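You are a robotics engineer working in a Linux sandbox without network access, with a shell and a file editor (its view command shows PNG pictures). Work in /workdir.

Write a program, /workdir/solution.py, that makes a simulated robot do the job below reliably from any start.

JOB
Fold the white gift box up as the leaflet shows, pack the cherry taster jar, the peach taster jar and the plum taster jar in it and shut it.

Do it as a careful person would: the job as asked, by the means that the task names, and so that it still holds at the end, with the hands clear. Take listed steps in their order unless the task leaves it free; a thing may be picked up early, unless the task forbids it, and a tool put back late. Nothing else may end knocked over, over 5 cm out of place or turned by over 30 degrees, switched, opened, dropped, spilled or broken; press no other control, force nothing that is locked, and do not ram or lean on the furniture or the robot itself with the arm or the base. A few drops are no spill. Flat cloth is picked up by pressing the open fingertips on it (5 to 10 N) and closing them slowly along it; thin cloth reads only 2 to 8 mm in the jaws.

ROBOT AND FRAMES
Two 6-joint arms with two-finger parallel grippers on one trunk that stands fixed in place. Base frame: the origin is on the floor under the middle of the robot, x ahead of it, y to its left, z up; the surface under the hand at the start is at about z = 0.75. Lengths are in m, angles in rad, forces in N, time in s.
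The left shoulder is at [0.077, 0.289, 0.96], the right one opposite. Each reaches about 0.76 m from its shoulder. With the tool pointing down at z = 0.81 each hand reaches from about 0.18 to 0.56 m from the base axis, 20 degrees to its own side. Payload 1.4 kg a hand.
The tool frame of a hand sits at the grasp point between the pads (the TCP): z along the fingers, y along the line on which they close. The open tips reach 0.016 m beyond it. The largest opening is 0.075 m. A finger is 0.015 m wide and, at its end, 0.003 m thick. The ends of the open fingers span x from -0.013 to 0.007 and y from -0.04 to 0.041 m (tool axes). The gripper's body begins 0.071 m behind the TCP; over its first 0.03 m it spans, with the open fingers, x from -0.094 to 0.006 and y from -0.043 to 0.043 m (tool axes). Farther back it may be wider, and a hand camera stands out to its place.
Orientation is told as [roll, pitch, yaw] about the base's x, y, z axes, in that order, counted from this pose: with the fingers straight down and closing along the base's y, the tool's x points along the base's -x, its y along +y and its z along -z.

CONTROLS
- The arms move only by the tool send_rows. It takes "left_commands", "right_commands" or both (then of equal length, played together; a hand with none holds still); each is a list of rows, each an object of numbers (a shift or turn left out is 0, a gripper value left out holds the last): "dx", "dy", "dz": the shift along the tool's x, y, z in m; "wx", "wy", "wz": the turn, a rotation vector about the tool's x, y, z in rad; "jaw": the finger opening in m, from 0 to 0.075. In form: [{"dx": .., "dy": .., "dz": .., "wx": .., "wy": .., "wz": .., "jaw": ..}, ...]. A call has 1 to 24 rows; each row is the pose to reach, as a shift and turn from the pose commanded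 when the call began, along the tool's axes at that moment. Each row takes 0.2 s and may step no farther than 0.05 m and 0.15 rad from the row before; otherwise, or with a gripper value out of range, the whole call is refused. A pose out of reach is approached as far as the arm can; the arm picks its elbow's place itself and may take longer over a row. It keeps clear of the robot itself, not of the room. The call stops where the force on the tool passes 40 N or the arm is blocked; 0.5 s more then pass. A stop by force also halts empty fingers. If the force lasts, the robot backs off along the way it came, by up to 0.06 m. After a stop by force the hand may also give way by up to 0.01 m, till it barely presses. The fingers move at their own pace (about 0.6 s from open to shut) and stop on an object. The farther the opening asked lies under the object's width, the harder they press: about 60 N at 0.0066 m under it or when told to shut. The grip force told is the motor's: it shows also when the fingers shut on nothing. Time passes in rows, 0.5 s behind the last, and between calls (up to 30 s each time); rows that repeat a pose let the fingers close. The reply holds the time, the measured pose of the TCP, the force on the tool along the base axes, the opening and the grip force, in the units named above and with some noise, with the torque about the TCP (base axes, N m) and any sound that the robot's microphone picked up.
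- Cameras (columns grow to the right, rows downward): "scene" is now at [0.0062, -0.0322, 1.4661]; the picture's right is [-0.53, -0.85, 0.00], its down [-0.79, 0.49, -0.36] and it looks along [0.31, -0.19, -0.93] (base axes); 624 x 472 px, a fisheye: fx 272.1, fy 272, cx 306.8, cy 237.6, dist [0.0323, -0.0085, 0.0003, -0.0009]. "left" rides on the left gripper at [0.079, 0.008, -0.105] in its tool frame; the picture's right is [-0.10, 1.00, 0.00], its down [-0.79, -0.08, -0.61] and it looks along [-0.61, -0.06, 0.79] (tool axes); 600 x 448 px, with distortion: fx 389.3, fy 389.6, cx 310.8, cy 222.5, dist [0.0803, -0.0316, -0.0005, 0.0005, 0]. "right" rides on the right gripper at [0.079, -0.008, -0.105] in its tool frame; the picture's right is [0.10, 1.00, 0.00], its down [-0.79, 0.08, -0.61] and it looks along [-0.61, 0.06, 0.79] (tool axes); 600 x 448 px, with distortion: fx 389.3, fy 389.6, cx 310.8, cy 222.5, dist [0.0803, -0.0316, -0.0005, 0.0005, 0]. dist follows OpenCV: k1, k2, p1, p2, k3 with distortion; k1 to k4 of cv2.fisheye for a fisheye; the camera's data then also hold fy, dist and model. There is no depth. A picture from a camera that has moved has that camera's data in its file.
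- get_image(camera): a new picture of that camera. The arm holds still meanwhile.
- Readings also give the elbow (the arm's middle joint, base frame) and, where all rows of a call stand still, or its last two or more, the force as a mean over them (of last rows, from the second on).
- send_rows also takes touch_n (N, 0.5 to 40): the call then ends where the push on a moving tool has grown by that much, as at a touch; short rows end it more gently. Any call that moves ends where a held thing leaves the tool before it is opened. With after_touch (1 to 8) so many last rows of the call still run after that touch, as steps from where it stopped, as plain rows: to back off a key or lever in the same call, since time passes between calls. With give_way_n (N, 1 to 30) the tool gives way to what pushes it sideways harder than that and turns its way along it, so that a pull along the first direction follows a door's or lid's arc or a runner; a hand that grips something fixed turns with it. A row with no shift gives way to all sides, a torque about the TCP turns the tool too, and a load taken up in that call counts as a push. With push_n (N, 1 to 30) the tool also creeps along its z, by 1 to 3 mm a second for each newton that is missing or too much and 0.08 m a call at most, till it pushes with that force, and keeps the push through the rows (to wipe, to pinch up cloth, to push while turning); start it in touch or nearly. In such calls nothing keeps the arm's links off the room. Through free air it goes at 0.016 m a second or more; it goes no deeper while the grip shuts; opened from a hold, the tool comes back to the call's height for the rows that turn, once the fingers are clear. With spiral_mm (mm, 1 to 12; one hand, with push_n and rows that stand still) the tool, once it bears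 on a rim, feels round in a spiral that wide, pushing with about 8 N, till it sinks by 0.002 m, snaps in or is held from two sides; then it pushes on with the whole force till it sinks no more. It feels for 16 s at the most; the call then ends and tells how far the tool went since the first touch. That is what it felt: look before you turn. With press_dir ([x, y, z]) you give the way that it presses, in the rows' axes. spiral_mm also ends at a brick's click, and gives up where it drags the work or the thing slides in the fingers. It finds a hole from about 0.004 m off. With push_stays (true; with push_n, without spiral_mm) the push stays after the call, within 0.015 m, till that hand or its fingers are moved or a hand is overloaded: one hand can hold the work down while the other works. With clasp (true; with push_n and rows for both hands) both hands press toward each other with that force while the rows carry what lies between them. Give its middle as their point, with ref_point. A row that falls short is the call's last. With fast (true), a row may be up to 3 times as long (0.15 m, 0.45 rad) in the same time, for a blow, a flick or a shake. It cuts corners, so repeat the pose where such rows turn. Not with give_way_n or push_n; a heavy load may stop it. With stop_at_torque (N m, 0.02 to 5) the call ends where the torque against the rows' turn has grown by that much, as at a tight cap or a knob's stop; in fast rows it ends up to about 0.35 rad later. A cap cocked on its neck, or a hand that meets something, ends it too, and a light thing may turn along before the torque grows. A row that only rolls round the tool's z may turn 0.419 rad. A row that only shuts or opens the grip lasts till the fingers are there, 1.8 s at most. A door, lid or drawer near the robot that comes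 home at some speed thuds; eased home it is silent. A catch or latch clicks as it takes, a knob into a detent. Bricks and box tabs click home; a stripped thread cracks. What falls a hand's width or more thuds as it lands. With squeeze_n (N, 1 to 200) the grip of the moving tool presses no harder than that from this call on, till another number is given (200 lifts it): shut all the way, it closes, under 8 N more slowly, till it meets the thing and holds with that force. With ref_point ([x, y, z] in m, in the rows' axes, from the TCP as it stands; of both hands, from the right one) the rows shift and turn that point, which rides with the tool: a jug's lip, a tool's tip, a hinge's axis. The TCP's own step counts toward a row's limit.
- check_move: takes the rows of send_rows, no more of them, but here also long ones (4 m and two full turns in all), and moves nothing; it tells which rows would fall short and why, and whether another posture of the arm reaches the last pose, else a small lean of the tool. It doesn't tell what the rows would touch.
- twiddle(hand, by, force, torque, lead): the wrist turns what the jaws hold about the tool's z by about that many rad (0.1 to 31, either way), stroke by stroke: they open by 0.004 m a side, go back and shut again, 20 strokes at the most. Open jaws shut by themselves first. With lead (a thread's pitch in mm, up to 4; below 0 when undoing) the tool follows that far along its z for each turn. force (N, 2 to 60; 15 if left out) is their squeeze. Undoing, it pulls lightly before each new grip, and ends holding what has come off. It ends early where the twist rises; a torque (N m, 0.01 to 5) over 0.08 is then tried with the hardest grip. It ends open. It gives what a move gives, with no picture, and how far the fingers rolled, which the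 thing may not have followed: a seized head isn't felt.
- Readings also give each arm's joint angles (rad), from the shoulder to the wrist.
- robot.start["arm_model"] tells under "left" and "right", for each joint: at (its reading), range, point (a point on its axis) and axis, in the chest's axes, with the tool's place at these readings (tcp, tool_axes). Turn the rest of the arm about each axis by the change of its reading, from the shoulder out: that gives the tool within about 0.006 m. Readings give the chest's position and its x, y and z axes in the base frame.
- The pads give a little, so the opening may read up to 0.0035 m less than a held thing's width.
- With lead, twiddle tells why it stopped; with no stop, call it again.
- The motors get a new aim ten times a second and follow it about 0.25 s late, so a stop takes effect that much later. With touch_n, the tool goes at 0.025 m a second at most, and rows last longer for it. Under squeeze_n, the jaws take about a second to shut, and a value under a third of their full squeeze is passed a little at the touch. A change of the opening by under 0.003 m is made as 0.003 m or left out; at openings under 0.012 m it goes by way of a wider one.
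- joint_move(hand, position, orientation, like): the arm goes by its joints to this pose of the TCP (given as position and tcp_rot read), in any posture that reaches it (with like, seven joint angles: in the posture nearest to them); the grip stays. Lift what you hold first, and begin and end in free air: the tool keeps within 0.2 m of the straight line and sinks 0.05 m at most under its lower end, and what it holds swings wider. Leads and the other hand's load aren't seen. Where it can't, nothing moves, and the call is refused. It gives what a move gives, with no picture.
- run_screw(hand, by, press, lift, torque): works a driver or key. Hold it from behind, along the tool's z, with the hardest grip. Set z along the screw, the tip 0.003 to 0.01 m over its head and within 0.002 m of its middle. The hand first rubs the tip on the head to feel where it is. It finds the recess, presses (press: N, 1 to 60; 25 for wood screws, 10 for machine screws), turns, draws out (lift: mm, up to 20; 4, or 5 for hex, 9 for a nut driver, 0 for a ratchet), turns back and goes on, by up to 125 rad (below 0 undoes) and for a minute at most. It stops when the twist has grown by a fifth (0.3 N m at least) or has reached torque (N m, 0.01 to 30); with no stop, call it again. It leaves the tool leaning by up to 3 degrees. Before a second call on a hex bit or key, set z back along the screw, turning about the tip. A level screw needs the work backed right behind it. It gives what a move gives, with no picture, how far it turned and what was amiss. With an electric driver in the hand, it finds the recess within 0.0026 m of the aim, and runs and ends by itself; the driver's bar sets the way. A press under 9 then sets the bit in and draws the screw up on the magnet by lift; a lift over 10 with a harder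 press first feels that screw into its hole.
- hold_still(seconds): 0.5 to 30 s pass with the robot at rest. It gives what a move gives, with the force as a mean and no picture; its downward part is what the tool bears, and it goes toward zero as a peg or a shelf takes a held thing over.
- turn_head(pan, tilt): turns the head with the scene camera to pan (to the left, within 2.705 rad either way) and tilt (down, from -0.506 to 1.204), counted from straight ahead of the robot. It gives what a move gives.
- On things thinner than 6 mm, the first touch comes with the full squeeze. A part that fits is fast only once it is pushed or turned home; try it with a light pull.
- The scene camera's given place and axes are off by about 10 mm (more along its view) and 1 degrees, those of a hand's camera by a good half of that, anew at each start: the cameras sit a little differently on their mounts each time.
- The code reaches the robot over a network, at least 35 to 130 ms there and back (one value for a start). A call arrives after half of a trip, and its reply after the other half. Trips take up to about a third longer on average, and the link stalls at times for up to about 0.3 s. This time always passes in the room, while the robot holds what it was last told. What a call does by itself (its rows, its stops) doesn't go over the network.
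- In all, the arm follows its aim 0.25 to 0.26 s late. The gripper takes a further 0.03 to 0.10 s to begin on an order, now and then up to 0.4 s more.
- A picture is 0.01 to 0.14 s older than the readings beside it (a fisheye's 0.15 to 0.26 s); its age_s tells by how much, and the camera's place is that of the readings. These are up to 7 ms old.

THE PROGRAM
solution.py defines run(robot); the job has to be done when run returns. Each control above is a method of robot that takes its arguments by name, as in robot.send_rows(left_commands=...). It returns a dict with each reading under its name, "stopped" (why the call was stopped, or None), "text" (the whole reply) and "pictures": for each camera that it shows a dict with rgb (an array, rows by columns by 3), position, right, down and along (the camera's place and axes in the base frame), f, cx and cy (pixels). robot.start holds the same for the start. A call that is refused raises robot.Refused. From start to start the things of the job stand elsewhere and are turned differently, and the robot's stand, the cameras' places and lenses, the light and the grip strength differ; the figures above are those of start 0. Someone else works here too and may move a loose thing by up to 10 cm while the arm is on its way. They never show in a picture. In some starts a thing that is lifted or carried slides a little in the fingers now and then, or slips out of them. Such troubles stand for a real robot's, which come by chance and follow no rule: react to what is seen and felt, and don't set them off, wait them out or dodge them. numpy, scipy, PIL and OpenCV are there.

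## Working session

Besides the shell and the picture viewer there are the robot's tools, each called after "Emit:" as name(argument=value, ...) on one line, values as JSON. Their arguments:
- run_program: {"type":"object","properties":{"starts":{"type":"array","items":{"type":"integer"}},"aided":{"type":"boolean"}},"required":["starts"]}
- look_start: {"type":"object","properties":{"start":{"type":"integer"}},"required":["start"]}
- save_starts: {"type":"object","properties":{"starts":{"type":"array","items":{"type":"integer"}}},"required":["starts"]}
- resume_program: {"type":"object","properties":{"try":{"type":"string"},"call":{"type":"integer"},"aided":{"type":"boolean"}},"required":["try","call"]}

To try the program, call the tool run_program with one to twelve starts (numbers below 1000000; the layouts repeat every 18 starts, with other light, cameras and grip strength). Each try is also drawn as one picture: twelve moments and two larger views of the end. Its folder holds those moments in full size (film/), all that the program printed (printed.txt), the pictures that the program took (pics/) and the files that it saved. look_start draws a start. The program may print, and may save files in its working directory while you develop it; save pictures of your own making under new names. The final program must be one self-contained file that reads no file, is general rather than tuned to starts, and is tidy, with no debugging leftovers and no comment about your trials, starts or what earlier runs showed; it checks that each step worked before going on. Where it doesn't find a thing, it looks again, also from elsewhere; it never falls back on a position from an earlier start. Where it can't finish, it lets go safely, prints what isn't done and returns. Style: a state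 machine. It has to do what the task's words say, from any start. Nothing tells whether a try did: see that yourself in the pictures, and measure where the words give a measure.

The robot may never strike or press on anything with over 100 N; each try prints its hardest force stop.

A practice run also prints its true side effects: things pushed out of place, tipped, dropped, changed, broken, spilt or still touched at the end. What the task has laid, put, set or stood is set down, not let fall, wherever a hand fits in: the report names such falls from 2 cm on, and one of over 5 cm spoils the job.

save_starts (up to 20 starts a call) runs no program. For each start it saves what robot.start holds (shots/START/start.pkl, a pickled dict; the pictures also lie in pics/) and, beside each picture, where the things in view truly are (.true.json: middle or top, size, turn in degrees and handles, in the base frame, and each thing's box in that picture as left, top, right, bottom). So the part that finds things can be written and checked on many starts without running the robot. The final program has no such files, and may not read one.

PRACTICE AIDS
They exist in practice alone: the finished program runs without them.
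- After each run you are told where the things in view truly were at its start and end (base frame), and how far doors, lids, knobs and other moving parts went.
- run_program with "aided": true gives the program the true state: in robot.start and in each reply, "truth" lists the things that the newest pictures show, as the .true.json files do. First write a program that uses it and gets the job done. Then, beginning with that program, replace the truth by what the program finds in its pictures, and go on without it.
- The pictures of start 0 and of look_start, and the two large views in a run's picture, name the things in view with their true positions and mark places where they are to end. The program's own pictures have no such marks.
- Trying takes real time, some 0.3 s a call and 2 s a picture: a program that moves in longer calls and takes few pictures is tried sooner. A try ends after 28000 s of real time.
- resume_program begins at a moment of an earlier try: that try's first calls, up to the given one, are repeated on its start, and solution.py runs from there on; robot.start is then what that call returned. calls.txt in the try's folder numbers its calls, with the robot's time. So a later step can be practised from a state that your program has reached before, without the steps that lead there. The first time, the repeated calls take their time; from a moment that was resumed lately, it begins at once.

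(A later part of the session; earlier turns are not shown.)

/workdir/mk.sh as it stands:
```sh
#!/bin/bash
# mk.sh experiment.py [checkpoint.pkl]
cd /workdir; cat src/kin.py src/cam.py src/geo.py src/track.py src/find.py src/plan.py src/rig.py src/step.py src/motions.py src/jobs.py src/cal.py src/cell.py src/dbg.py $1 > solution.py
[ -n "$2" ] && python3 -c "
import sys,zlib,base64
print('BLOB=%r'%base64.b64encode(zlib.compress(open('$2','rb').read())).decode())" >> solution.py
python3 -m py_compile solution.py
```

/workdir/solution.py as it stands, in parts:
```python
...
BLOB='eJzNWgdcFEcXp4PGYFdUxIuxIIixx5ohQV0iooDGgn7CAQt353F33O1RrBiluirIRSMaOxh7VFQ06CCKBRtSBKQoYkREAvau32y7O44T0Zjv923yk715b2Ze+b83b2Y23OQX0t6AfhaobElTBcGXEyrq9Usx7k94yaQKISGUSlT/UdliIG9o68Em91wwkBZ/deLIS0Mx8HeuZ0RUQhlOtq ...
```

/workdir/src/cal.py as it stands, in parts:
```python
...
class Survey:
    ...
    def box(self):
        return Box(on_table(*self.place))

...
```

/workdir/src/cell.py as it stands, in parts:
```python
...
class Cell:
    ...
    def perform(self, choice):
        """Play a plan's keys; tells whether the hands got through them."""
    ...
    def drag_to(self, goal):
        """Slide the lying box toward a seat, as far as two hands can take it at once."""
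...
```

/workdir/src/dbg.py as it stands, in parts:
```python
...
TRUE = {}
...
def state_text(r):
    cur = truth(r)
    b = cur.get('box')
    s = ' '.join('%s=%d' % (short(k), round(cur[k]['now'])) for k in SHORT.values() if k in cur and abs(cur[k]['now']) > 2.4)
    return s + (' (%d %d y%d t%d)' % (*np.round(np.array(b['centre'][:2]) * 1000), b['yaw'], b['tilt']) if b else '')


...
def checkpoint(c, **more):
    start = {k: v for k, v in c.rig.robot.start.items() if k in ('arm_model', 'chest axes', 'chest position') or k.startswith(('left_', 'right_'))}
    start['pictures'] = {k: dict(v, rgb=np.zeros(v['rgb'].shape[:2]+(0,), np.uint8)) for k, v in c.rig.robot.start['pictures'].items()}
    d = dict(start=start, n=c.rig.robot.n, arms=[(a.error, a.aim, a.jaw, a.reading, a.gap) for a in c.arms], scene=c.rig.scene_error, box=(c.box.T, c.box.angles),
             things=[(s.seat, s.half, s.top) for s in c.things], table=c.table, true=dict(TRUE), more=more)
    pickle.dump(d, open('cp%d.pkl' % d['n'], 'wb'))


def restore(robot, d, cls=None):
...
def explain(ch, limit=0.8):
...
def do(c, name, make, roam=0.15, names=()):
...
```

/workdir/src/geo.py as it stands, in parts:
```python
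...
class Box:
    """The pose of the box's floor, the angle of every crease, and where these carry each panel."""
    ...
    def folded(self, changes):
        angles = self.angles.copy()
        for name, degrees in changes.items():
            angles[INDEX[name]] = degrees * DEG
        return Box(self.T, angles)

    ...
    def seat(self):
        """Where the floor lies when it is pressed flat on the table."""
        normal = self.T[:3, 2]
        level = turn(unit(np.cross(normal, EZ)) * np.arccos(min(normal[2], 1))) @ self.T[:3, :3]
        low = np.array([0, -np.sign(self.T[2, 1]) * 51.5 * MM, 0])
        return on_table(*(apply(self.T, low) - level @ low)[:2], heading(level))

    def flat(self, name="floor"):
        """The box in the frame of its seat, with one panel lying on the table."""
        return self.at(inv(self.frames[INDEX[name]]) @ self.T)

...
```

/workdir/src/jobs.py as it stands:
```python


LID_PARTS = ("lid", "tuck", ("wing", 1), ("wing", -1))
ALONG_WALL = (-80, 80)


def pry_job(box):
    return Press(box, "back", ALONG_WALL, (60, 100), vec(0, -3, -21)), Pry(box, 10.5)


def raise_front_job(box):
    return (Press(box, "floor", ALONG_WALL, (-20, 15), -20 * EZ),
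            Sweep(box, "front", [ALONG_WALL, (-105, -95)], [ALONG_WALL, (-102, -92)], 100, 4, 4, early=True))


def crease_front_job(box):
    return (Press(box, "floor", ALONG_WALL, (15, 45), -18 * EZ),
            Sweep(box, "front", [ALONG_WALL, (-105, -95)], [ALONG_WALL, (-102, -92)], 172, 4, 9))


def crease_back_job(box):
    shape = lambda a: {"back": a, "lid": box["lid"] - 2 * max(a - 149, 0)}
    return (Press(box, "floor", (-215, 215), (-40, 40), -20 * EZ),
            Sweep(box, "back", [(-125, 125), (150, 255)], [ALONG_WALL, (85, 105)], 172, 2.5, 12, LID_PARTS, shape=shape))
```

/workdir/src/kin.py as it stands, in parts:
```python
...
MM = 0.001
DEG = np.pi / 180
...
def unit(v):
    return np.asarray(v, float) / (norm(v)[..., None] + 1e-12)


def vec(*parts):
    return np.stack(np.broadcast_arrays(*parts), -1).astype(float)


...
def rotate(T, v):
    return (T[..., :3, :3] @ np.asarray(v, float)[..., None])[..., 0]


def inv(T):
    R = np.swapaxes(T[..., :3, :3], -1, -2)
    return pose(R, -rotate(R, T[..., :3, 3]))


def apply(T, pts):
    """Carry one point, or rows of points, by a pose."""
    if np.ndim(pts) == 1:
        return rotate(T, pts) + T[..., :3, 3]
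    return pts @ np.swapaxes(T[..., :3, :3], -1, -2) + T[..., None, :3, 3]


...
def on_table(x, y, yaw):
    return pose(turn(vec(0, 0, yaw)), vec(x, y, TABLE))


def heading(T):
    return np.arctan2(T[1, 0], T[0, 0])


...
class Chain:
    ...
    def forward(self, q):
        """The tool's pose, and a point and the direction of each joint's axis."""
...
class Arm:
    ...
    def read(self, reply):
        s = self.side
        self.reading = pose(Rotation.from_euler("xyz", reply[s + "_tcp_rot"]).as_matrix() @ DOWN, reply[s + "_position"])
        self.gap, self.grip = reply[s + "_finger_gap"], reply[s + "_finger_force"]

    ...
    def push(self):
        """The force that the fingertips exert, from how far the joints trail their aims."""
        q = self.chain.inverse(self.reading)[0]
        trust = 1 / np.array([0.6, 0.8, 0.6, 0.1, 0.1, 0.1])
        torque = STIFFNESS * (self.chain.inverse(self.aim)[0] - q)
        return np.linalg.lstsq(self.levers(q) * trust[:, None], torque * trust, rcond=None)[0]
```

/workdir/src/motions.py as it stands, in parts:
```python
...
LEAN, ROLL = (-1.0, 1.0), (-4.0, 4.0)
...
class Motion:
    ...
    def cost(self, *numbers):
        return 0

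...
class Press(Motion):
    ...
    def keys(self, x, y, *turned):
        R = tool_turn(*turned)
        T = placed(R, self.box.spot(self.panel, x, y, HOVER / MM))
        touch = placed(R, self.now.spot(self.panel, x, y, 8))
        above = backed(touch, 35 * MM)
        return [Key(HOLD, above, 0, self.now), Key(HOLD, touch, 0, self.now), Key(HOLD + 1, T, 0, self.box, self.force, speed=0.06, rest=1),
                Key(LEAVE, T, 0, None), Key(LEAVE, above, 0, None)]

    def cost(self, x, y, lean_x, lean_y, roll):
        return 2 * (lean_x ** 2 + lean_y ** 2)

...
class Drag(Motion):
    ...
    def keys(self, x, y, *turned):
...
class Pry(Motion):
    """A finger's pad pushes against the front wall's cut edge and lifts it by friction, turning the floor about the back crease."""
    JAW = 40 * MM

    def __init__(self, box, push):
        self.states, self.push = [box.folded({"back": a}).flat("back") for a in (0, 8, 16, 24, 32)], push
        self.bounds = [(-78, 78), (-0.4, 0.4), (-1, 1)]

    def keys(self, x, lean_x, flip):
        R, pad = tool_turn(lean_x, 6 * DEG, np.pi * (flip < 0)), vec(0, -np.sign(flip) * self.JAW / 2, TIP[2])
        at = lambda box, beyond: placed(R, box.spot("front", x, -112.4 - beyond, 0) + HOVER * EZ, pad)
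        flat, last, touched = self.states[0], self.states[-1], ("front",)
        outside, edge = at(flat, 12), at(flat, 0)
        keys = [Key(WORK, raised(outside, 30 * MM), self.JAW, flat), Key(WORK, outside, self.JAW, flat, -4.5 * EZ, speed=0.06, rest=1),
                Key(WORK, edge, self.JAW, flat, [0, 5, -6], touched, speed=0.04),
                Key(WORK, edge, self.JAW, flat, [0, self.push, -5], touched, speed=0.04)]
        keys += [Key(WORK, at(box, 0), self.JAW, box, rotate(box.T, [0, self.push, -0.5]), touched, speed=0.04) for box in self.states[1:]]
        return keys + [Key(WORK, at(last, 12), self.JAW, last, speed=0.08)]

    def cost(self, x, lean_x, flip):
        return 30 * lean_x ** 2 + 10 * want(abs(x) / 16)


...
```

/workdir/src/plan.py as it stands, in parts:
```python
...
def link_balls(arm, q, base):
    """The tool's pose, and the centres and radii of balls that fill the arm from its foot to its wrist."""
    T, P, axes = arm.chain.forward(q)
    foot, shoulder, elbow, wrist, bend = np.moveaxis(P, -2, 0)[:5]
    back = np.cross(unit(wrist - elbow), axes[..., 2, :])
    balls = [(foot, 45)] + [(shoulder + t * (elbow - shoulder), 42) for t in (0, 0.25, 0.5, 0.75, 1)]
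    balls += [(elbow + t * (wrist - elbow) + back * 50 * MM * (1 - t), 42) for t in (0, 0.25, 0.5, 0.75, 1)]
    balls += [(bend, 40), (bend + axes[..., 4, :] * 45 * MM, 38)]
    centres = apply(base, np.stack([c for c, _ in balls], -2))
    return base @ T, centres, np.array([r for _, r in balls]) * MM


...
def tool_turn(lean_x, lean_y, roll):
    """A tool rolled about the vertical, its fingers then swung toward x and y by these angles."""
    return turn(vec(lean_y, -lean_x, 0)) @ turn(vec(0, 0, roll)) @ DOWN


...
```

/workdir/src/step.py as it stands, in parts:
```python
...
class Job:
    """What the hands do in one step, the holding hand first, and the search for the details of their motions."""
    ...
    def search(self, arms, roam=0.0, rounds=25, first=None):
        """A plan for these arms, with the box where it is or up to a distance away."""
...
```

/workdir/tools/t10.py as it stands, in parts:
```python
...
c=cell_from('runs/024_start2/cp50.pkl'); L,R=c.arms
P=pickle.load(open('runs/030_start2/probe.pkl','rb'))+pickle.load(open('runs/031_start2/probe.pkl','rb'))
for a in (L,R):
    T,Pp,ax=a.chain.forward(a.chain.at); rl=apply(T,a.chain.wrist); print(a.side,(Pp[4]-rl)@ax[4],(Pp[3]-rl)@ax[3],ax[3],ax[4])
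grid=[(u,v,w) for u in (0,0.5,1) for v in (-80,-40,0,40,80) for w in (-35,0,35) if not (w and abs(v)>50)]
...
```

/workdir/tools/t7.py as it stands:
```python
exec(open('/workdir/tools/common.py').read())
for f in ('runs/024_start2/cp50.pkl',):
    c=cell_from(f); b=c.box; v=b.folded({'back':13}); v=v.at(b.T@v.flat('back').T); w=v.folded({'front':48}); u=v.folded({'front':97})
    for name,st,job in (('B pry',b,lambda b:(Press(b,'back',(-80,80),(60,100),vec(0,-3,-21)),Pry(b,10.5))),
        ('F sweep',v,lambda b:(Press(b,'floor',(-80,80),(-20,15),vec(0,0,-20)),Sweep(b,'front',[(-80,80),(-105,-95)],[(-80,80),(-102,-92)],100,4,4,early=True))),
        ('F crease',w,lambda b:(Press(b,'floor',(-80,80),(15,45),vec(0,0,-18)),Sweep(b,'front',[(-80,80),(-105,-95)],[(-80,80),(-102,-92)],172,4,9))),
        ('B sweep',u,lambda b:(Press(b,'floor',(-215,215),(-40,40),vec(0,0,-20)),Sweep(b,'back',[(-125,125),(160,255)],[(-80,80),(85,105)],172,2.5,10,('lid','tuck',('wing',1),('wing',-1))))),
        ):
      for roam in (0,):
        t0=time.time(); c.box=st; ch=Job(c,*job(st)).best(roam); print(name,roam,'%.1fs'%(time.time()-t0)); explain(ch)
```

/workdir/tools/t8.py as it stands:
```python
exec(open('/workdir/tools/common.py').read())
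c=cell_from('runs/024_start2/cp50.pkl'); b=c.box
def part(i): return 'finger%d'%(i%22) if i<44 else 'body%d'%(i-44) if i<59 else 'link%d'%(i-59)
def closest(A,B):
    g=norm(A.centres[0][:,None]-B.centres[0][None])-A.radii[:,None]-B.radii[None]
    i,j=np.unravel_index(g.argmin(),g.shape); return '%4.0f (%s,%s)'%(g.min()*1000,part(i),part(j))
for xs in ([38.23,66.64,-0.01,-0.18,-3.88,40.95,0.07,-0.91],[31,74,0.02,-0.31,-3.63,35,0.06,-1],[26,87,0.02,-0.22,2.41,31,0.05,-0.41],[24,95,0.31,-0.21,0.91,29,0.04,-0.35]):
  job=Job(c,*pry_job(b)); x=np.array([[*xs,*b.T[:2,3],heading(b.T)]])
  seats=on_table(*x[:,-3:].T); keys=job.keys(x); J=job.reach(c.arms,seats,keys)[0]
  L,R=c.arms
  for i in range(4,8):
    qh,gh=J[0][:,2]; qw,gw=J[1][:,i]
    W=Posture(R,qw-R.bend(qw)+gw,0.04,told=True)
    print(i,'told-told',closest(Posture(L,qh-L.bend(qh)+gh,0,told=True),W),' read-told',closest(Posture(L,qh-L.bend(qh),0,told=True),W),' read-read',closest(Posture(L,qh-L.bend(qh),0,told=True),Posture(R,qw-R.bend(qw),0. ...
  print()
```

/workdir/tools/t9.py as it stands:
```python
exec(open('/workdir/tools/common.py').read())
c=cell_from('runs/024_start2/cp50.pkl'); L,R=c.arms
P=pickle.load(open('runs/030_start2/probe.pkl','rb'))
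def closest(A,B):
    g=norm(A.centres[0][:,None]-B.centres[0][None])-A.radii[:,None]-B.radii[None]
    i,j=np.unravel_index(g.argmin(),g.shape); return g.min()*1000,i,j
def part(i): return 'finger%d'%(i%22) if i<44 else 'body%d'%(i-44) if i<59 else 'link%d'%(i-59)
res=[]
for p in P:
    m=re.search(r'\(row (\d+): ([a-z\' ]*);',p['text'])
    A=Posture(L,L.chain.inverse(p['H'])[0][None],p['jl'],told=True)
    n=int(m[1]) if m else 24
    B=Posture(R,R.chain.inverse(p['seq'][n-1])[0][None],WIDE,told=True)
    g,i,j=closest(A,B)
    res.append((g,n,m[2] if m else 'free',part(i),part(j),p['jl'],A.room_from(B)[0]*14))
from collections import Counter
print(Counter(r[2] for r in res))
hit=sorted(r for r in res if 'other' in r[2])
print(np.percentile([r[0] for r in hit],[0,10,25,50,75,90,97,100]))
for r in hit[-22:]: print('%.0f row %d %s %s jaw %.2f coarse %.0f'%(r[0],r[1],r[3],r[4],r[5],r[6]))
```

```bash
cd /workdir && python3 - <<'E'
def sub(f,a,b,n=1):
    s=open(f).read(); assert s.count(a)>=1,(f,a); open(f,'w').write(s.replace(a,b) if n==0 else s.replace(a,b,n))
sub('src/plan.py','''    balls += [(bend, 40), (bend + axes[..., 4, :] * 45 * MM, 38)]''','''    balls += [(bend, 40), (2 * bend - apply(T, arm.chain.wrist), 37)]''')
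sub('tools/t9.py',"P=pickle.load(open('runs/030_start2/probe.pkl','rb'))","P=pickle.load(open('runs/030_start2/probe.pkl','rb'))+pickle.load(open('runs/031_start2/probe.pkl','rb'))\nfor a in (L,R):\n    T,Pp,ax=a.chain.forward(a.chain.at); print(np.cross(unit(Pp[3]-Pp[2]),ax[2]))")
sub('tools/t9.py','hit[-22:]','hit[-10:]')
E
python3 tools/t9.py; python3 tools/t8.py | cut -c1-100
```

```text
[ 0.027 -0.017  0.999]
[-0.139  0.101  0.985]
Counter({'free': 386, 'the arm would meet the other arm': 207, "the arm would meet the robot's body": 54, "the arm can't take that pose from this posture": 32, 'the arm is stretched': 5})
[-42.253 -24.609 -18.57  -11.57   -6.174   0.163   6.929 100.941]
5 row 14 finger1 link10 jaw 0.04 coarse 5
5 row 16 finger17 link10 jaw 0.00 coarse 5
6 row 15 link10 finger2 jaw 0.04 coarse 6
7 row 18 finger17 link10 jaw 0.04 coarse 7
9 row 15 link10 finger18 jaw 0.00 coarse 9
9 row 15 link9 finger17 jaw 0.00 coarse 9
9 row 14 finger1 link11 jaw 0.00 coarse 9
12 row 19 link10 finger17 jaw 0.00 coarse 12
78 row 1 body0 link6 jaw 0.04 coarse 78
101 row 1 body0 link6 jaw 0.04 coarse 101
4 told-told    2 (link8,link12)  read-told   30 (link8,link12)  read-read   69 (link9,link12)
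5 told-told  -10 (link8,link12)  read-told   16 (link8,link12)  read-read   48 (link8,link12)
6 told-told  -22 (link8,link12)  read-told    2 (link8,link12)  read-read   26 (link8,link12)
7 told-told  -36 (link8,link12)  read-told  -12 (link8,link12)  read-read    3 (link8,link12)

4 told-told   13 (link8,link12)  read-told   34 (link8,link12)  read-read   73 (link8,link12)
5 told-told    5 (link8,link12)  read-told   22 (link8,link12)  read-read   54 (link8,link12)
6 told-told   -5 (link8,link12)  read-told    9 (link8,link12)  read-read   34 (link8,link12)
7 told-told  -17 (link8,link12)  read-told   -5 (link8,link12)  read-read   13 (link8,link12)

4 told-told   15 (link8,link12)  read-told   37 (link8,link12)  read-read   74 (link4,link10)
5 told-told    6 (link8,link12)  read-told   25 (link8,link12)  read-read   56 (link8,link12)
6 told-told   -4 (link8,link12)  read-told   12 (link8,link12)  read-read   36 (link8,link12)
7 told-told  -15 (link8,link12)  read-told   -2 (link8,link12)  read-read   15 (link8,link12)

4 told-told   16 (link8,link12)  read-told   24 (body14,finger17)  read-read   71 (body14,finger17)
5 told-told    7 (link8,link12)  read-told   25 (link8,link12)  read-read   57 (link8,link12)
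6 told-told   -3 (link8,link12)  read-told   12 (link8,link12)  read-read   36 (link8,link12)
7 told-told  -14 (link8,link12)  read-told   -2 (link8,link12)  read-read   16 (link8,link12)
```

```bash
cd /workdir && cat > exp/e18.py <<'E'
def run(robot):
    c=restore(robot,BLOB); t=TRUE['box']
    c.more['gauge']=np.r_[c.box.T[:2,3]-t['centre'][:2],heading(c.box.T)-t['yaw']*DEG]
    for _ in range(2):
        if c.box['back']<8: do(c,'pry',pry_job,names=('back',))
    if c.box['back']<8: return
    do(c,'raise front',raise_front_job,names=('front',))
    if c.box['front']<25: return
    do(c,'crease front',crease_front_job,names=('front',))
    do(c,'crease back',crease_back_job,names=('back','lid'))
E
./mk.sh exp/e18.py runs/024_start2/cp50.pkl && python3 tools/t7.py
```

```text
B pry 0 13.5s
  l cost 9.6 room 0.06: reach 8.1 own [0.2 1. ] strain 0.1 seat 0.0; 1.4 lee 5.9 lag 78
  x -28 98 0.10 -0.27 -3.59 -25 -0.18 -0.43 0.38 0.17 -1.13
F sweep 0 13.4s
  l cost 1.1 room 1.10: reach 0.0 own [0.1 0. ] strain 0.0 seat 0.0
  x 61 14 -0.04 -0.16 0.76 65 -105 -0.53 0.69 -3.12 62 -92 -0.47 0.70 -3.16 0.38 0.17 -1.13
F crease 0 6.5s
  l cost 0.5 room 1.53: reach 0.0 own [0.2 0.2] strain 0.1 seat 0.0
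  x 6.58 42 0.27 -0.07 1.29 3.05 -99 -0.53 0.59 2.69 27 -99 -0.75 0.45 1.84 0.38 0.17 -1.13
B sweep 0 17.0s
  r cost 31.0 room 0.67: reach 1.2 own [0.1 0.5] strain 28.1 seat 0.0; 0.2 lee 3.4 lag 72
  x 160 -37 -0.17 0.00 1.33 -69 247 0.97 -0.05 1.28 -78 97 0.37 -0.38 2.39 0.38 0.17 -1.13
```

Emit:
resume_program(try="024_start2", call=50, aided=true)

```text
start 2: the program ran to its end; ended at 200 s after 37 calls; force stops 0; side effects: none; picture: runs/032_start2/film.png
truly, at the start (base frame, m): white gift box middle [0.389, 0.171, 0.751], turned -64.0 degrees; cherry taster jar middle [0.385, -0.25, 0.773], turned -68.0 degrees; white gift box inside top [0.393, 0.173, 0.753], turned -64.0 degrees; peach taster jar middle [0.459, -0.22, 0.773], turned -68.0 degrees; plum taster jar middle [0.533, -0.189, 0.773], turned -68.0 degrees; white gift box front wall middle [0.315, 0.136, 0.751], turned to 0.0 degrees (shut 90.0, open 0.0); white gift box right front ear middle [0.365, 0.035, 0.751], turned to -0.0 degrees (shut 90.0, open 0.0); white gift box left front ear middle [0.267, 0.238, 0.751], turned to -0.0 degrees (shut 90.0, open 0.0); white gift box right outer wall middle [0.443, 0.06, 0.751], turned to -0.0 degrees (shut 90.0, open 0.0); white gift box left outer wall middle [0.335, 0.283, 0.751], turned to -0.0 degrees (shut 90.0, open 0.0); white gift box back wall middle [0.463, 0.207, 0.751], turned to -0.0 degrees (shut 90.0, open 0.0); white gift box right wall top middle [0.458, 0.029, 0.751], turned to -0.0 degrees (shut 90.0, open 0.0); white gift box left wall top middle [0.32, 0.313, 0.751], turned to -0.0 degrees (shut 90.0, open 0.0); white gift box right back ear middle [0.51, 0.105, 0.751], turned to 0.0 degrees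 (shut 90.0, open 0.0); white gift box right inner wall middle [0.472, 0.0, 0.751], turned to -0.0 degrees (shut 90.0, open 0.0); white gift box left back ear middle [0.412, 0.308, 0.751], turned to 0.0 degrees (shut 90.0, open 0.0)
truly, at the end (base frame, m): white gift box middle [0.394, 0.18, 0.752], turned -27.0 degrees; cherry taster jar middle [0.385, -0.25, 0.773], turned -68.0 degrees; white gift box inside top [0.396, 0.184, 0.753], turned -27.0 degrees; peach taster jar middle [0.459, -0.22, 0.773], turned -68.0 degrees; plum taster jar middle [0.533, -0.189, 0.773], turned -68.0 degrees; white gift box front wall middle [0.358, 0.107, 0.752], turned to -0.0 degrees (shut 90.0, open 0.0); white gift box left front ear middle [0.258, 0.159, 0.752], turned to 0.0 degrees (shut 90.0, open 0.0); white gift box right front ear middle [0.459, 0.058, 0.752], turned to 0.0 degrees (shut 90.0, open 0.0); white gift box left outer wall middle [0.283, 0.236, 0.752], turned to 0.0 degrees (shut 90.0, open 0.0); white gift box left wall top middle [0.253, 0.251, 0.752], turned to 0.0 degrees (shut 90.0, open 0.0); white gift box left back ear middle [0.33, 0.303, 0.752], turned to 0.1 degrees (shut 90.0, open 0.0); white gift box right outer wall middle [0.505, 0.125, 0.752], turned to 0.0 degrees (shut 90.0, open 0.0); white gift box back wall middle [0.431, 0.254, 0.752], turned to 0.0 degrees (shut 90.0, open 0.0); white gift box left inner wall middle [0.224, 0.266, 0.752], turned to 0.0 degrees (shut 90.0, open 0.0); white gift box right wall top middle [0.535, 0.11, 0.752], turned to 0.0 degrees (shut 90.0, open 0.0); white gift box left lid wing middle [0.374, 0.372, 0.752], turned to 0.0 degrees (shut 90.0, open 0.0)
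truly, parts that move: white gift box front wall turns from 90 (shut) to 0 (open) degrees: 0 at the start, -0.1 to 0 on the way, -0 at the end; white gift box right front ear turns from 90 (shut) to 0 (open) degrees: -0 at the start, -0 to -0 on the way, 0 at the end; white gift box left front ear turns from 90 (shut) to 0 (open) degrees: -0 at the start, -0 to -0 on the way, 0 at the end; white gift box right outer wall turns from 90 (shut) to 0 (open) degrees: -0 at the start, -0 to -0 on the way, 0 at the end; white gift box left outer wall turns from 90 (shut) to 0 (open) degrees: -0 at the start, -0 to -0 on the way, 0 at the end; white gift box back wall turns from 90 (shut) to 0 (open) degrees: -0 at the start, -0 to -0 on the way, 0 at the end; white gift box right wall top turns from 90 (shut) to 0 (open) degrees: -0 at the start, -0 to -0 on the way, 0 at the end; white gift box left wall top turns from 90 (shut) to 0 (open) degrees: -0 at the start, -0 to -0 on the way, 0 at the end
pry
  l cost 9.6 room 0.06: reach 8.1 own [0.2 1. ] strain 0.1 seat 0.0; 1.4 lee 5.9 lag 78
  x -28 98 0.10 -0.27 -3.59 -25 -0.18 -0.43 0.38 0.17 -1.13
  l cost 1.3 room 1.49: reach 0.0 own [0. 0.] strain 0.0 seat 1.3
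  x -75 99 0.02 -0.02 -0.20 -75 -0.02 0.83 0.41 0.17 0.11
  drag share 0.81 cost 0.1 room 1.83 [ 0.053 -0.096 -0.003  0.055  0.805 -0.068  0.164  0.623 -0.045  0.169  0.043  0.028  2.121  0.038  0.038  2.048  0.381  0.168 -1.127]
135 key 1 l -53,164,0 F 1,1,-6 g0 |  (389 171 y-64 t0) 
138 key 4 l -160,72,1 F -1,-1,-4 g0 |  (393 179 y-27 t0) 
139 key 5 l -158,72,2 F 0,0,-1 g0 |  (393 179 y-27 t0) 
141 key 7 l -159,67,55 F 0,0,2 g0 |  (394 180 y-27 t0) 
look 61:  box(0.386 0.177 0.750 y-27 t0) share 0.92 off [ 0.   0.1  0.5  0.  -0.2  0.1]
pry
  l cost 2.5 room 0.80: reach 0.7 own [0.  1.8] strain 0.0 seat 0.0; 1.4 lee 6.3 lag 73
  x -25 91 0.00 -0.00 -0.05 -25 -0.24 0.96 0.39 0.18 -0.47
157 key 1 l -24,92,10 F 0,0,-1 g0 |  (394 180 y-27 t0) 
158 key 2 l -26,86,-1 F 2,-1,-17 g0 |  (394 180 y-27 t0) 
162 key 1 r -21,-110,2 F -1,1,-3 g40 |  (394 180 y-27 t0) 
167 key 7 r -12,-22,90 F 0,-1,1 g40 |  (394 180 y-27 t0) 
168 key 8 r -26,-79,99 F 1,-1,2 g40 |  (394 180 y-27 t0) 
170 key 4 l -27,90,40 F 0,0,2 g0 |  (394 180 y-27 t0) 
look 74:  box(0.386 0.177 0.750 y-27 t0) share 0.92 off [ 0.1  0.   0.6 -0.6  0.6 -0.1]
pry
  l cost 2.5 room 0.79: reach 0.8 own [0.  1.7] strain 0.0 seat 0.0; 1.4 lee 6.2 lag 73
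  x -25 78 -0.00 0.00 0.51 -25 -0.24 0.29 0.39 0.18 -0.47
181 key 1 l -25,82,10 F 0,0,-1 g0 |  (394 180 y-27 t0) 
183 key 2 l -27,77,-1 F 2,-1,-17 g0 |  (394 180 y-27 t0) 
187 key 1 r -23,-110,2 F -1,1,-3 g40 |  (394 180 y-27 t0) 
191 key 7 r -11,-23,92 F 0,0,0 g40 |  (394 180 y-27 t0) 
193 key 8 r -26,-80,100 F 0,0,0 g40 |  (394 180 y-27 t0) 
194 key 4 l -27,78,40 F 0,0,2 g0 |  (394 180 y-27 t0) 
look 87:  box(0.386 0.178 0.750 y-27 t0) share 0.94 off [-0.  -0.1  0.6 -0.5  0.8 -0.3]
```

```bash
cd /workdir && cat > exp/e20.py <<'E'
def run(robot):
    global VERBOSE
    VERBOSE=False
    c=restore(robot,BLOB); g=c.more['gauge']
    real=c.rig.move_together; top=[0]; log=[]
    def spy(m,**k):
        ok=real(m,**k); top[0]=max(top[0],TRUE['box']['tilt']); 
        if TRUE['box']['tilt']>2: log.append(c.rig.arms[1].push().round(0))
        return ok
    c.rig.move_together=spy
    for lean in (0,-0.12,-0.24,0.12,0.24):
      for flip in (1,-1):
        t=TRUE['box']; c.box=Box(on_table(t['centre'][0]+g[0],t['centre'][1]+g[1],t['yaw']*DEG+g[2]))
        H,W=pry_job(c.box); W.states=[c.box.folded({"back": a}).flat("back") for a in (0,5,10)]
        W.bounds=[(-70,70),(lean,lean+1e-3),(flip*0.5,flip*0.5+1e-3)]
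        ch=Job(c,H,W).search(c.arms,0,15)
        if ch.room<0: print(lean,flip,'no plan'); continue
        top[0]=0; log.clear(); ok=c.perform(ch)
        print('lean %.2f flip %d x %d room %.1f: top %d'%(lean,flip,ch.x[5],ch.room,top[0]),ok,state_text(c.rig.reply))
E
./mk.sh exp/e20.py runs/032_start2/cp61.pkl 2>&1; ls runs/032_start2
```

```text
Traceback (most recent call last):
  File "<string>", line 3, in <module>
    print('BLOB=%r'%base64.b64encode(zlib.compress(open('runs/032_start2/cp61.pkl','rb').read())).decode())
                                                   ~~~~^^^^^^^^^^^^^^^^^^^^^^^^^^^^^^^^^
FileNotFoundError: [Errno 2] No such file or directory: 'runs/032_start2/cp61.pkl'
calls.txt
cp74.pkl
cp87.pkl
film
film.png
look61.pkl
look74.pkl
look87.pkl
pics
printed.txt
solution.py
```

```bash
cd /workdir && ./mk.sh exp/e20.py runs/032_start2/cp74.pkl
```

```text
(no output)
```

Emit:
resume_program(try="032_start2", call=74, aided=true)

```text
start 2: the program ran to its end; ended at 216 s after 16 calls; force stops 0; side effects: none; picture: runs/033_start2/film.png
truly, at the start (base frame, m): white gift box middle [0.389, 0.171, 0.751], turned -64.0 degrees; cherry taster jar middle [0.385, -0.25, 0.773], turned -68.0 degrees; white gift box inside top [0.393, 0.173, 0.753], turned -64.0 degrees; peach taster jar middle [0.459, -0.22, 0.773], turned -68.0 degrees; plum taster jar middle [0.533, -0.189, 0.773], turned -68.0 degrees; white gift box front wall middle [0.315, 0.136, 0.751], turned to 0.0 degrees (shut 90.0, open 0.0); white gift box right front ear middle [0.365, 0.035, 0.751], turned to -0.0 degrees (shut 90.0, open 0.0); white gift box left front ear middle [0.267, 0.238, 0.751], turned to -0.0 degrees (shut 90.0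, open 0.0); white gift box right outer wall middle [0.443, 0.06, 0.751], turned to -0.0 degrees (shut 90.0, open 0.0); white gift box left outer wall middle [0.335, 0.283, 0.751], turned to -0.0 degrees (shut 90.0, open 0.0); white gift box back wall middle [0.463, 0.207, 0.751], turned to -0.0 degrees (shut 90.0, open 0.0); white gift box right wall top middle [0.458, 0.029, 0.751], turned to -0.0 degrees (shut 90.0, open 0.0); white gift box left wall top middle [0.32, 0.313, 0.751], turned to -0.0 degrees (shut 90.0, open 0.0); white gift box right back ear middle [0.51, 0.105, 0.751], turned to 0.0 degrees (shut 90.0, open 0.0); white gift box right inner wall middle [0.472, 0.0, 0.751], turned to -0.0 degrees (shut 90.0, open 0.0); white gift box left back ear middle [0.412, 0.308, 0.751], turned to 0.0 degrees (shut 90.0, open 0.0)
truly, at the end (base frame, m): white gift box middle [0.394, 0.181, 0.752], turned -27.0 degrees; white gift box inside top [0.396, 0.184, 0.753], turned -27.0 degrees; white gift box back wall middle [0.431, 0.254, 0.752], turned to 0.0 degrees (shut 90.0, open 0.0); white gift box right front ear middle [0.459, 0.058, 0.752], turned to 0.0 degrees (shut 90.0, open 0.0); white gift box front wall middle [0.358, 0.107, 0.752], turned to -0.0 degrees (shut 90.0, open 0.0); white gift box right back ear middle [0.531, 0.202, 0.752], turned to 0.1 degrees (shut 90.0, open 0.0); white gift box right lid wing middle [0.56, 0.279, 0.752], turned to 0.1 degrees (shut 90.0, open 0.0); white gift box lid middle [0.467, 0.326, 0.752], turned to 0.0 degrees (shut 90.0, open 0.0); white gift box right outer wall middle [0.505, 0.125, 0.752], turned to 0.6 degrees (shut 90.0, open 0.0); white gift box right wall top middle [0.536, 0.11, 0.752],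 turned to 0.0 degrees (shut 90.0, open 0.0); white gift box tuck flap middle [0.501, 0.394, 0.752], turned to 0.0 degrees (shut 90.0, open 0.0); white gift box right inner wall middle [0.565, 0.095, 0.753], turned to 0.0 degrees (shut 90.0, open 0.0); white gift box left back ear middle [0.33, 0.303, 0.752], turned to 0.1 degrees (shut 90.0, open 0.0); white gift box left front ear middle [0.258, 0.159, 0.752], turned to 0.0 degrees (shut 90.0, open 0.0); white gift box left lid wing middle [0.374, 0.373, 0.752], turned to 0.0 degrees (shut 90.0, open 0.0); white gift box left outer wall middle [0.283, 0.236, 0.752], turned to 0.1 degrees (shut 90.0, open 0.0)
truly, parts that move: white gift box front wall turns from 90 (shut) to 0 (open) degrees: 0 at the start, -0.1 to 1 on the way, -0 at the end; white gift box right front ear turns from 90 (shut) to 0 (open) degrees: -0 at the start, -0 to -0 on the way, 0 at the end; white gift box left front ear turns from 90 (shut) to 0 (open) degrees: -0 at the start, -0 to -0 on the way, 0 at the end; white gift box right outer wall turns from 90 (shut) to 0 (open) degrees: -0 at the start, -0 to 0.6 on the way, 0.6 at the end; white gift box left outer wall turns from 90 (shut) to 0 (open) degrees: -0 at the start, -0 to 0.1 on the way, 0.1 at the end; white gift box back wall turns from 90 (shut) to 0 (open) degrees: -0 at the start, -0 to -0 on the way, 0 at the end; white gift box right wall top turns from 90 (shut) to 0 (open) degrees: -0 at the start, -0 to -0 on the way, 0 at the end; white gift box left wall top turns from 90 (shut) to 0 (open) degrees: -0 at the start, -0 to -0 on the way, 0 at the end
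0 1 no plan
0 -1 no plan
lean -0.12 flip 1 x 70 room 0.3: top 0 True  (394 180 y-27 t0)
-0.12 -1 no plan
lean -0.24 flip 1 x 57 room 1.1: top 0 True  (394 181 y-27 t0)
-0.24 -1 no plan
0.12 1 no plan
0.12 -1 no plan
0.24 1 no plan
0.24 -1 no plan
```

```bash
cd /workdir && cat > exp/e20.py <<'E'
def run(robot):
    global VERBOSE
    VERBOSE=False
    c=restore(robot,BLOB); g=c.more['gauge']
    real=c.rig.move_together
    def spy(m,**k):
        R=c.arms[1]
        if R not in m or len(m[R][0])<2 or abs(m[R][2]).max()<5: return real(m,**k)
        qs,jaws,F=m[R]; S=c.box.seat()
        pq,pF=spy.last
        for q,f in zip(qs,F):
            for t in (0.5,1):
                real({R:((pq+t*(q-pq))[None],jaws[0],(pF+t*(f-pF))[None])},**k)
                T=inv(S)@R.tool; pad=apply(T,vec(0,-np.sign(T[1,1])*0.02,0.016))*1000
                print(' want',rotate(inv(S),pF+t*(f-pF)).round(1),'pad',pad.round(1),'lean',(np.arcsin(T[:2,2])/DEG).round(1),'F',rotate(inv(S),R.push()).round(1),state_text(c.rig.reply))
            pq,pF=q,f
        return True
    def spy2(m,**k):
        ok=spy(m,**k); R=c.arms[1]
        if R in m: spy.last=m[R][0][-1],np.broadcast_to(m[R][2],(len(m[R][0]),3))[-1]
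        return ok
    c.rig.move_together=spy2
    for lean in (-0.05,):
      for flip in (1,-1):
        t=TRUE['box']; c.box=Box(on_table(t['centre'][0]+g[0],t['centre'][1]+g[1],t['yaw']*DEG+g[2]))
        H,W=pry_job(c.box); W.states=[c.box.folded({"back": a}).flat("back") for a in (0,5)]
        W.bounds=[(-78,78),(lean-0.1,lean+0.1),(flip*0.5,flip*0.5+1e-3)]
        ch=Job(c,H,W).search(c.arms,0,25); explain(ch)
        if ch.room<-0.5: continue
        ok=c.perform(ch)
E
./mk.sh exp/e20.py runs/032_start2/cp74.pkl
```

```text
(no output)
```

Emit:
resume_program(try="032_start2", call=74, aided=true)

```text
start 2: the program ran to its end; ended at 199 s after 13 calls; force stops 0; side effects: none; picture: runs/034_start2/film.png
truly, at the start (base frame, m): white gift box middle [0.389, 0.171, 0.751], turned -64.0 degrees; cherry taster jar middle [0.385, -0.25, 0.773], turned -68.0 degrees; white gift box inside top [0.393, 0.173, 0.753], turned -64.0 degrees; peach taster jar middle [0.459, -0.22, 0.773], turned -68.0 degrees; plum taster jar middle [0.533, -0.189, 0.773], turned -68.0 degrees; white gift box front wall middle [0.315, 0.136, 0.751], turned to 0.0 degrees (shut 90.0, open 0.0); white gift box right front ear middle [0.365, 0.035, 0.751], turned to -0.0 degrees (shut 90.0, open 0.0); white gift box left front ear middle [0.267, 0.238, 0.751], turned to -0.0 degrees (shut 90.0, open 0.0); white gift box right outer wall middle [0.443, 0.06, 0.751], turned to -0.0 degrees (shut 90.0, open 0.0); white gift box left outer wall middle [0.335, 0.283, 0.751], turned to -0.0 degrees (shut 90.0, open 0.0); white gift box back wall middle [0.463, 0.207, 0.751], turned to -0.0 degrees (shut 90.0, open 0.0); white gift box right wall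 top middle [0.458, 0.029, 0.751], turned to -0.0 degrees (shut 90.0, open 0.0); white gift box left wall top middle [0.32, 0.313, 0.751], turned to -0.0 degrees (shut 90.0, open 0.0); white gift box right back ear middle [0.51, 0.105, 0.751], turned to 0.0 degrees (shut 90.0, open 0.0); white gift box right inner wall middle [0.472, 0.0, 0.751], turned to -0.0 degrees (shut 90.0, open 0.0); white gift box left back ear middle [0.412, 0.308, 0.751], turned to 0.0 degrees (shut 90.0, open 0.0)
truly, at the end (base frame, m): white gift box middle [0.394, 0.18, 0.752], turned -27.0 degrees; white gift box inside top [0.396, 0.184, 0.753], turned -27.0 degrees; white gift box right front ear middle [0.459, 0.058, 0.752], turned to 0.0 degrees (shut 90.0, open 0.0); white gift box right back ear middle [0.531, 0.202, 0.752], turned to 0.0 degrees (shut 90.0, open 0.0); white gift box front wall middle [0.358, 0.107, 0.752], turned to -0.0 degrees (shut 90.0, open 0.0); white gift box back wall middle [0.431, 0.254, 0.752], turned to 0.0 degrees (shut 90.0, open 0.0); white gift box right lid wing middle [0.56, 0.279, 0.752], turned to 0.0 degrees (shut 90.0, open 0.0); white gift box right outer wall middle [0.505, 0.125, 0.752], turned to 0.0 degrees (shut 90.0, open 0.0); white gift box lid middle [0.467, 0.326, 0.752], turned to 0.0 degrees (shut 90.0, open 0.0); white gift box right wall top middle [0.535, 0.11, 0.752], turned to 0.0 degrees (shut 90.0, open 0.0); white gift box right inner wall middle [0.565, 0.095, 0.752], turned to 0.0 degrees (shut 90.0, open 0.0); white gift box tuck flap middle [0.501, 0.394, 0.752], turned to 0.0 degrees (shut 90.0, open 0.0); white gift box left front ear middle [0.257, 0.159, 0.752], turned to 0.0 degrees (shut 90.0, open 0.0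); white gift box left back ear middle [0.33, 0.303, 0.752], turned to 0.1 degrees (shut 90.0, open 0.0); white gift box left lid wing middle [0.374, 0.372, 0.752], turned to 0.0 degrees (shut 90.0, open 0.0); white gift box left outer wall middle [0.283, 0.236, 0.752], turned to -0.0 degrees (shut 90.0, open 0.0)
truly, parts that move: white gift box front wall turns from 90 (shut) to 0 (open) degrees: 0 at the start, -0.1 to 0 on the way, -0 at the end; white gift box right front ear turns from 90 (shut) to 0 (open) degrees: -0 at the start, -0 to -0 on the way, 0 at the end; white gift box left front ear turns from 90 (shut) to 0 (open) degrees: -0 at the start, -0 to -0 on the way, 0 at the end; white gift box right outer wall turns from 90 (shut) to 0 (open) degrees: -0 at the start, -0 to -0 on the way, 0 at the end; white gift box left outer wall turns from 90 (shut) to 0 (open) degrees: -0 at the start, -0 to -0 on the way, -0 at the end; white gift box back wall turns from 90 (shut) to 0 (open) degrees: -0 at the start, -0 to -0 on the way, 0 at the end; white gift box right wall top turns from 90 (shut) to 0 (open) degrees: -0 at the start, -0 to -0 on the way, 0 at the end; white gift box left wall top turns from 90 (shut) to 0 (open) degrees: -0 at the start, -0 to -0 on the way, 0 at the end
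  l cost 2.3 room 0.62: reach 1.6 own [0.  0.7] strain 0.0 seat 0.0; 1.4 lee 2.0 lag 74
  x 78 79 -0.00 0.00 1.33 78 -0.15 0.50 0.39 0.18 -0.48
 want [ 0.   2.5 -5.2] pad [  80.6 -124.6    0.6] lean [-8.1  4.6] F [-0.3  3.  -3.7]  (394 180 y-27 t0)
 want [ 0.  5. -6.] pad [  81.8 -113.1    0.5] lean [-7.6  5.7] F [-0.4  4.8 -4. ]  (394 180 y-27 t0)
 want [ 0.   7.7 -5.5] pad [  81.9 -106.1    1.2] lean [-7.5  7.3] F [-0.2  6.3 -2.9]  (394 180 y-27 t0)
 want [ 0.  10.5 -5. ] pad [  81.1 -105.     0.7] lean [-7.7  7.4] F [-0.1  9.  -2.4]  (394 180 y-27 t0)
 want [ 0.  10.5 -3.2] pad [ 92.9 -53.3  23.7] lean [-5.1 19. ] F [-0.8  1.6 -0.5]  (394 180 y-27 t0)
 want [ 0.  10.4 -1.4] pad [ 85.7 -45.5  33.3] lean [-5.9 20.4] F [ 0.2 -0.5  1.5]  (394 180 y-27 t0)
  l cost 23.8 room -1.63: reach 23.7 own [0.  0.1] strain 0.0 seat 0.0; 1.3 lee 7.1 lag 80; 1.4 lee 7.1 lag 91
  x -48 93 -0.03 -0.08 2.47 -48 0.05 -0.50 0.39 0.18 -0.48
```

```bash
cd /workdir && sed -i 's/    JAW = 40 \* MM/    JAW, LEAN = 40 * MM, 6 * DEG/; s/tool_turn(lean_x, 6 \* DEG,/tool_turn(lean_x, self.LEAN,/' src/motions.py && cat > exp/e20.py <<'E'
def run(robot):
    global VERBOSE
    VERBOSE=False
    c=restore(robot,BLOB); g=c.more['gauge']
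    def sync():
        t=TRUE['box']; c.box=Box(on_table(t['centre'][0]+g[0],t['centre'][1]+g[1],t['yaw']*DEG+g[2]))
    for _ in range(2):
        c.drag_to(on_table(0.41,0.08,0.3)); sync()
    print(state_text(c.rig.reply)); checkpoint(c,**c.more)
    real=c.rig.move_together; top=[0]
    def spy(m,**k):
        ok=real(m,**k); top[0]=max(top[0],TRUE['box']['tilt']); return ok
    c.rig.move_together=spy
    for lean,pad in ((0,6),(-0.1,6),(0.1,6),(-0.22,6),(0.22,6),(0,10),(0,14)):
      for flip in (1,-1):
        sync()
        H,W=pry_job(c.box); W.states=[c.box.folded({"back": a}).flat("back") for a in (0,5,10)]; W.LEAN=pad*DEG
        W.bounds=[(-70,70),(lean,lean+1e-3),(flip*0.5,flip*0.5+1e-3)]
        ch=Job(c,H,W).search(c.arms,0,15)
        if ch.room<0: print(lean,flip,'no plan'); continue
        top[0]=0; ok=c.perform(ch)
        print('lean %.2f pad %d flip %d x %d room %.1f: top %d'%(lean,pad,flip,ch.x[5],ch.room,top[0]),ok,state_text(c.rig.reply))
E
./mk.sh exp/e20.py runs/032_start2/cp74.pkl
```

```text
(no output)
```

Emit:
resume_program(try="032_start2", call=74, aided=true)

```text
start 2: the program ran to its end; ended at 321 s after 70 calls; force stops 0; side effects: none; picture: runs/035_start2/film.png
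truly, at the start (base frame, m): white gift box middle [0.389, 0.171, 0.751], turned -64.0 degrees; cherry taster jar middle [0.385, -0.25, 0.773], turned -68.0 degrees; white gift box inside top [0.393, 0.173, 0.753], turned -64.0 degrees; peach taster jar middle [0.459, -0.22, 0.773], turned -68.0 degrees; plum taster jar middle [0.533, -0.189, 0.773], turned -68.0 degrees; white gift box front wall middle [0.315, 0.136, 0.751], turned to 0.0 degrees (shut 90.0, open 0.0); white gift box right front ear middle [0.365, 0.035, 0.751], turned to -0.0 degrees (shut 90.0, open 0.0); white gift box left front ear middle [0.267, 0.238, 0.751], turned to -0.0 degrees (shut 90.0, open 0.0); white gift box right outer wall middle [0.443, 0.06, 0.751], turned to -0.0 degrees (shut 90.0, open 0.0); white gift box left outer wall middle [0.335, 0.283, 0.751], turned to -0.0 degrees (shut 90.0, open 0.0); white gift box back wall middle [0.463, 0.207, 0.751], turned to -0.0 degrees (shut 90.0, open 0.0); white gift box right wall top middle [0.458, 0.029, 0.751], turned to -0.0 degrees (shut 90.0, open 0.0); white gift box left wall top middle [0.32, 0.313, 0.751], turned to -0.0 degrees (shut 90.0, open 0.0); white gift box right back ear middle [0.51, 0.105, 0.751], turned to 0.0 degrees (shut 90.0, open 0.0); white gift box right inner wall middle [0.472, 0.0, 0.751], turned to -0.0 degrees (shut 90.0, open 0.0); white gift box left back ear middle [0.412, 0.308, 0.751], turned to 0.0 degrees (shut 90.0, open 0.0)
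truly, at the end (base frame, m): white gift box middle [0.404, 0.087, 0.752], turned 7.0 degrees; cherry taster jar middle [0.385, -0.25, 0.773], turned -68.0 degrees; white gift box inside top [0.403, 0.091, 0.753], turned 7.0 degrees; peach taster jar middle [0.459, -0.22, 0.773], turned -68.0 degrees; plum taster jar middle [0.533, -0.189, 0.773], turned -68.0 degrees; white gift box left front ear middle [0.302, -0.008, 0.752], turned to -0.0 degrees (shut 90.0, open 0.0); white gift box left back ear middle [0.282, 0.152, 0.752], turned to 0.1 degrees (shut 90.0, open 0.0); white gift box back wall middle [0.393, 0.168, 0.751], turned to 0.1 degrees (shut 90.0, open 0.0); white gift box front wall middle [0.414, 0.006, 0.752], turned to 0.6 degrees (shut 90.0, open 0.0); white gift box left outer wall middle [0.281, 0.071, 0.752], turned to 0.3 degrees (shut 90.0, open 0.0); white gift box left lid wing middle [0.279, 0.234, 0.752], turned to 0.1 degrees (shut 90.0, open 0.0); white gift box lid middle [0.383, 0.248, 0.752], turned to 0.2 degrees (shut 90.0, open 0.0); white gift box left wall top middle [0.247, 0.066, 0.752], turned to -0.1 degrees (shut 90.0, open 0.0); white gift box left inner wall middle [0.214, 0.062, 0.752], turned to -0.0 degrees (shut 90.0, open 0.0); white gift box right back ear middle [0.505, 0.181, 0.752], turned to 0.1 degrees (shut 90.0, open 0.0); white gift box right front ear middle [0.525, 0.021, 0.752], turned to -0.1 degrees (shut 90.0, open 0.0)
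truly, parts that move: white gift box front wall turns from 90 (shut) to 0 (open) degrees: 0 at the start, -0.1 to 3.2 on the way, 0.6 at the end; white gift box right front ear turns from 90 (shut) to 0 (open) degrees: -0 at the start, -0.1 to -0 on the way, -0.1 at the end; white gift box left front ear turns from 90 (shut) to 0 (open) degrees: -0 at the start, -0 to -0 on the way, -0 at the end; white gift box right outer wall turns from 90 (shut) to 0 (open) degrees: -0 at the start, -0 to -0 on the way, 0 at the end; white gift box left outer wall turns from 90 (shut) to 0 (open) degrees: -0 at the start, -0 to 1.6 on the way, 0.3 at the end; white gift box back wall turns from 90 (shut) to 0 (open) degrees: -0 at the start, -0 to 8.5 on the way, 0.1 at the end; white gift box right wall top turns from 90 (shut) to 0 (open) degrees: -0 at the start, -0 to -0 on the way, 0 at the end; white gift box left wall top turns from 90 (shut) to 0 (open) degrees: -0 at the start, -0.1 to -0 on the way, -0.1 at the end
 (403 86 y7 t0)
lean 0.00 pad 6 flip 1 x -39 room 1.9: top 8 True  (403 86 y7 t0)
0 -1 no plan
lean -0.10 pad 6 flip 1 x -51 room 1.8: top 8 True  (403 86 y7 t0)
-0.1 -1 no plan
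lean 0.10 pad 6 flip 1 x -30 room 1.6: top 8 True  (403 86 y7 t0)
0.1 -1 no plan
lean -0.22 pad 6 flip 1 x -28 room 1.6: top 0 True  (403 86 y7 t0)
-0.22 -1 no plan
lean 0.22 pad 6 flip 1 x -25 room 1.3: top 8 True  (403 86 y7 t0)
0.22 -1 no plan
lean 0.00 pad 10 flip 1 x -58 room 1.9: top 9 True  (403 87 y7 t0)
0 -1 no plan
lean 0.00 pad 14 flip 1 x -57 room 1.8: top 8 True  (404 87 y7 t0)
0 -1 no plan
```

```bash
cd /workdir && python3 - <<'E'
def sub(f,a,b,n=1):
    s=open(f).read(); assert s.count(a)>=1,(f,a); open(f,'w').write(s.replace(a,b) if n==0 else s.replace(a,b,n))
sub('src/motions.py','    JAW, LEAN = 40 * MM, 6 * DEG','    JAW, LEAN = 40 * MM, 9 * DEG')
sub('src/motions.py','[(-78, 78), (-0.4, 0.4), (-1, 1)]','[(-78, 78), (0.02, 0.25), (-1, 1)]')
sub('src/motions.py','''    def keys(self, x, lean_x, flip):
        R, pad = tool_turn(lean_x, self.LEAN,''','''    def keys(self, x, heel, flip):
        R, pad = tool_turn(heel * np.sign(flip), self.LEAN,''')
sub('src/motions.py','''    def cost(self, x, lean_x, flip):
        return 30 * lean_x ** 2 + 10''','''    def cost(self, x, heel, flip):
        return 30 * (heel - 0.1) ** 2 + 10''')
sub('exp/e18.py',"    c.more['gauge']=","    if 'gauge' not in c.more: c.more['gauge']=")
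E
cat > go.sh <<'E'
#!/bin/bash
# go.sh exp run [call]: build with the run's checkpoint (latest if no call)
cd /workdir; d=$(ls -d runs/$2_*|head -1); n=${3:-$(ls $d | grep -o '^cp[0-9]*' | tr -d cp | sort -n | tail -1)}
./mk.sh exp/$1.py $d/cp$n.pkl && echo "$d call $n"
E
chmod +x go.sh; ./go.sh e18 035
```

```text
runs/035_start2 call 87
```

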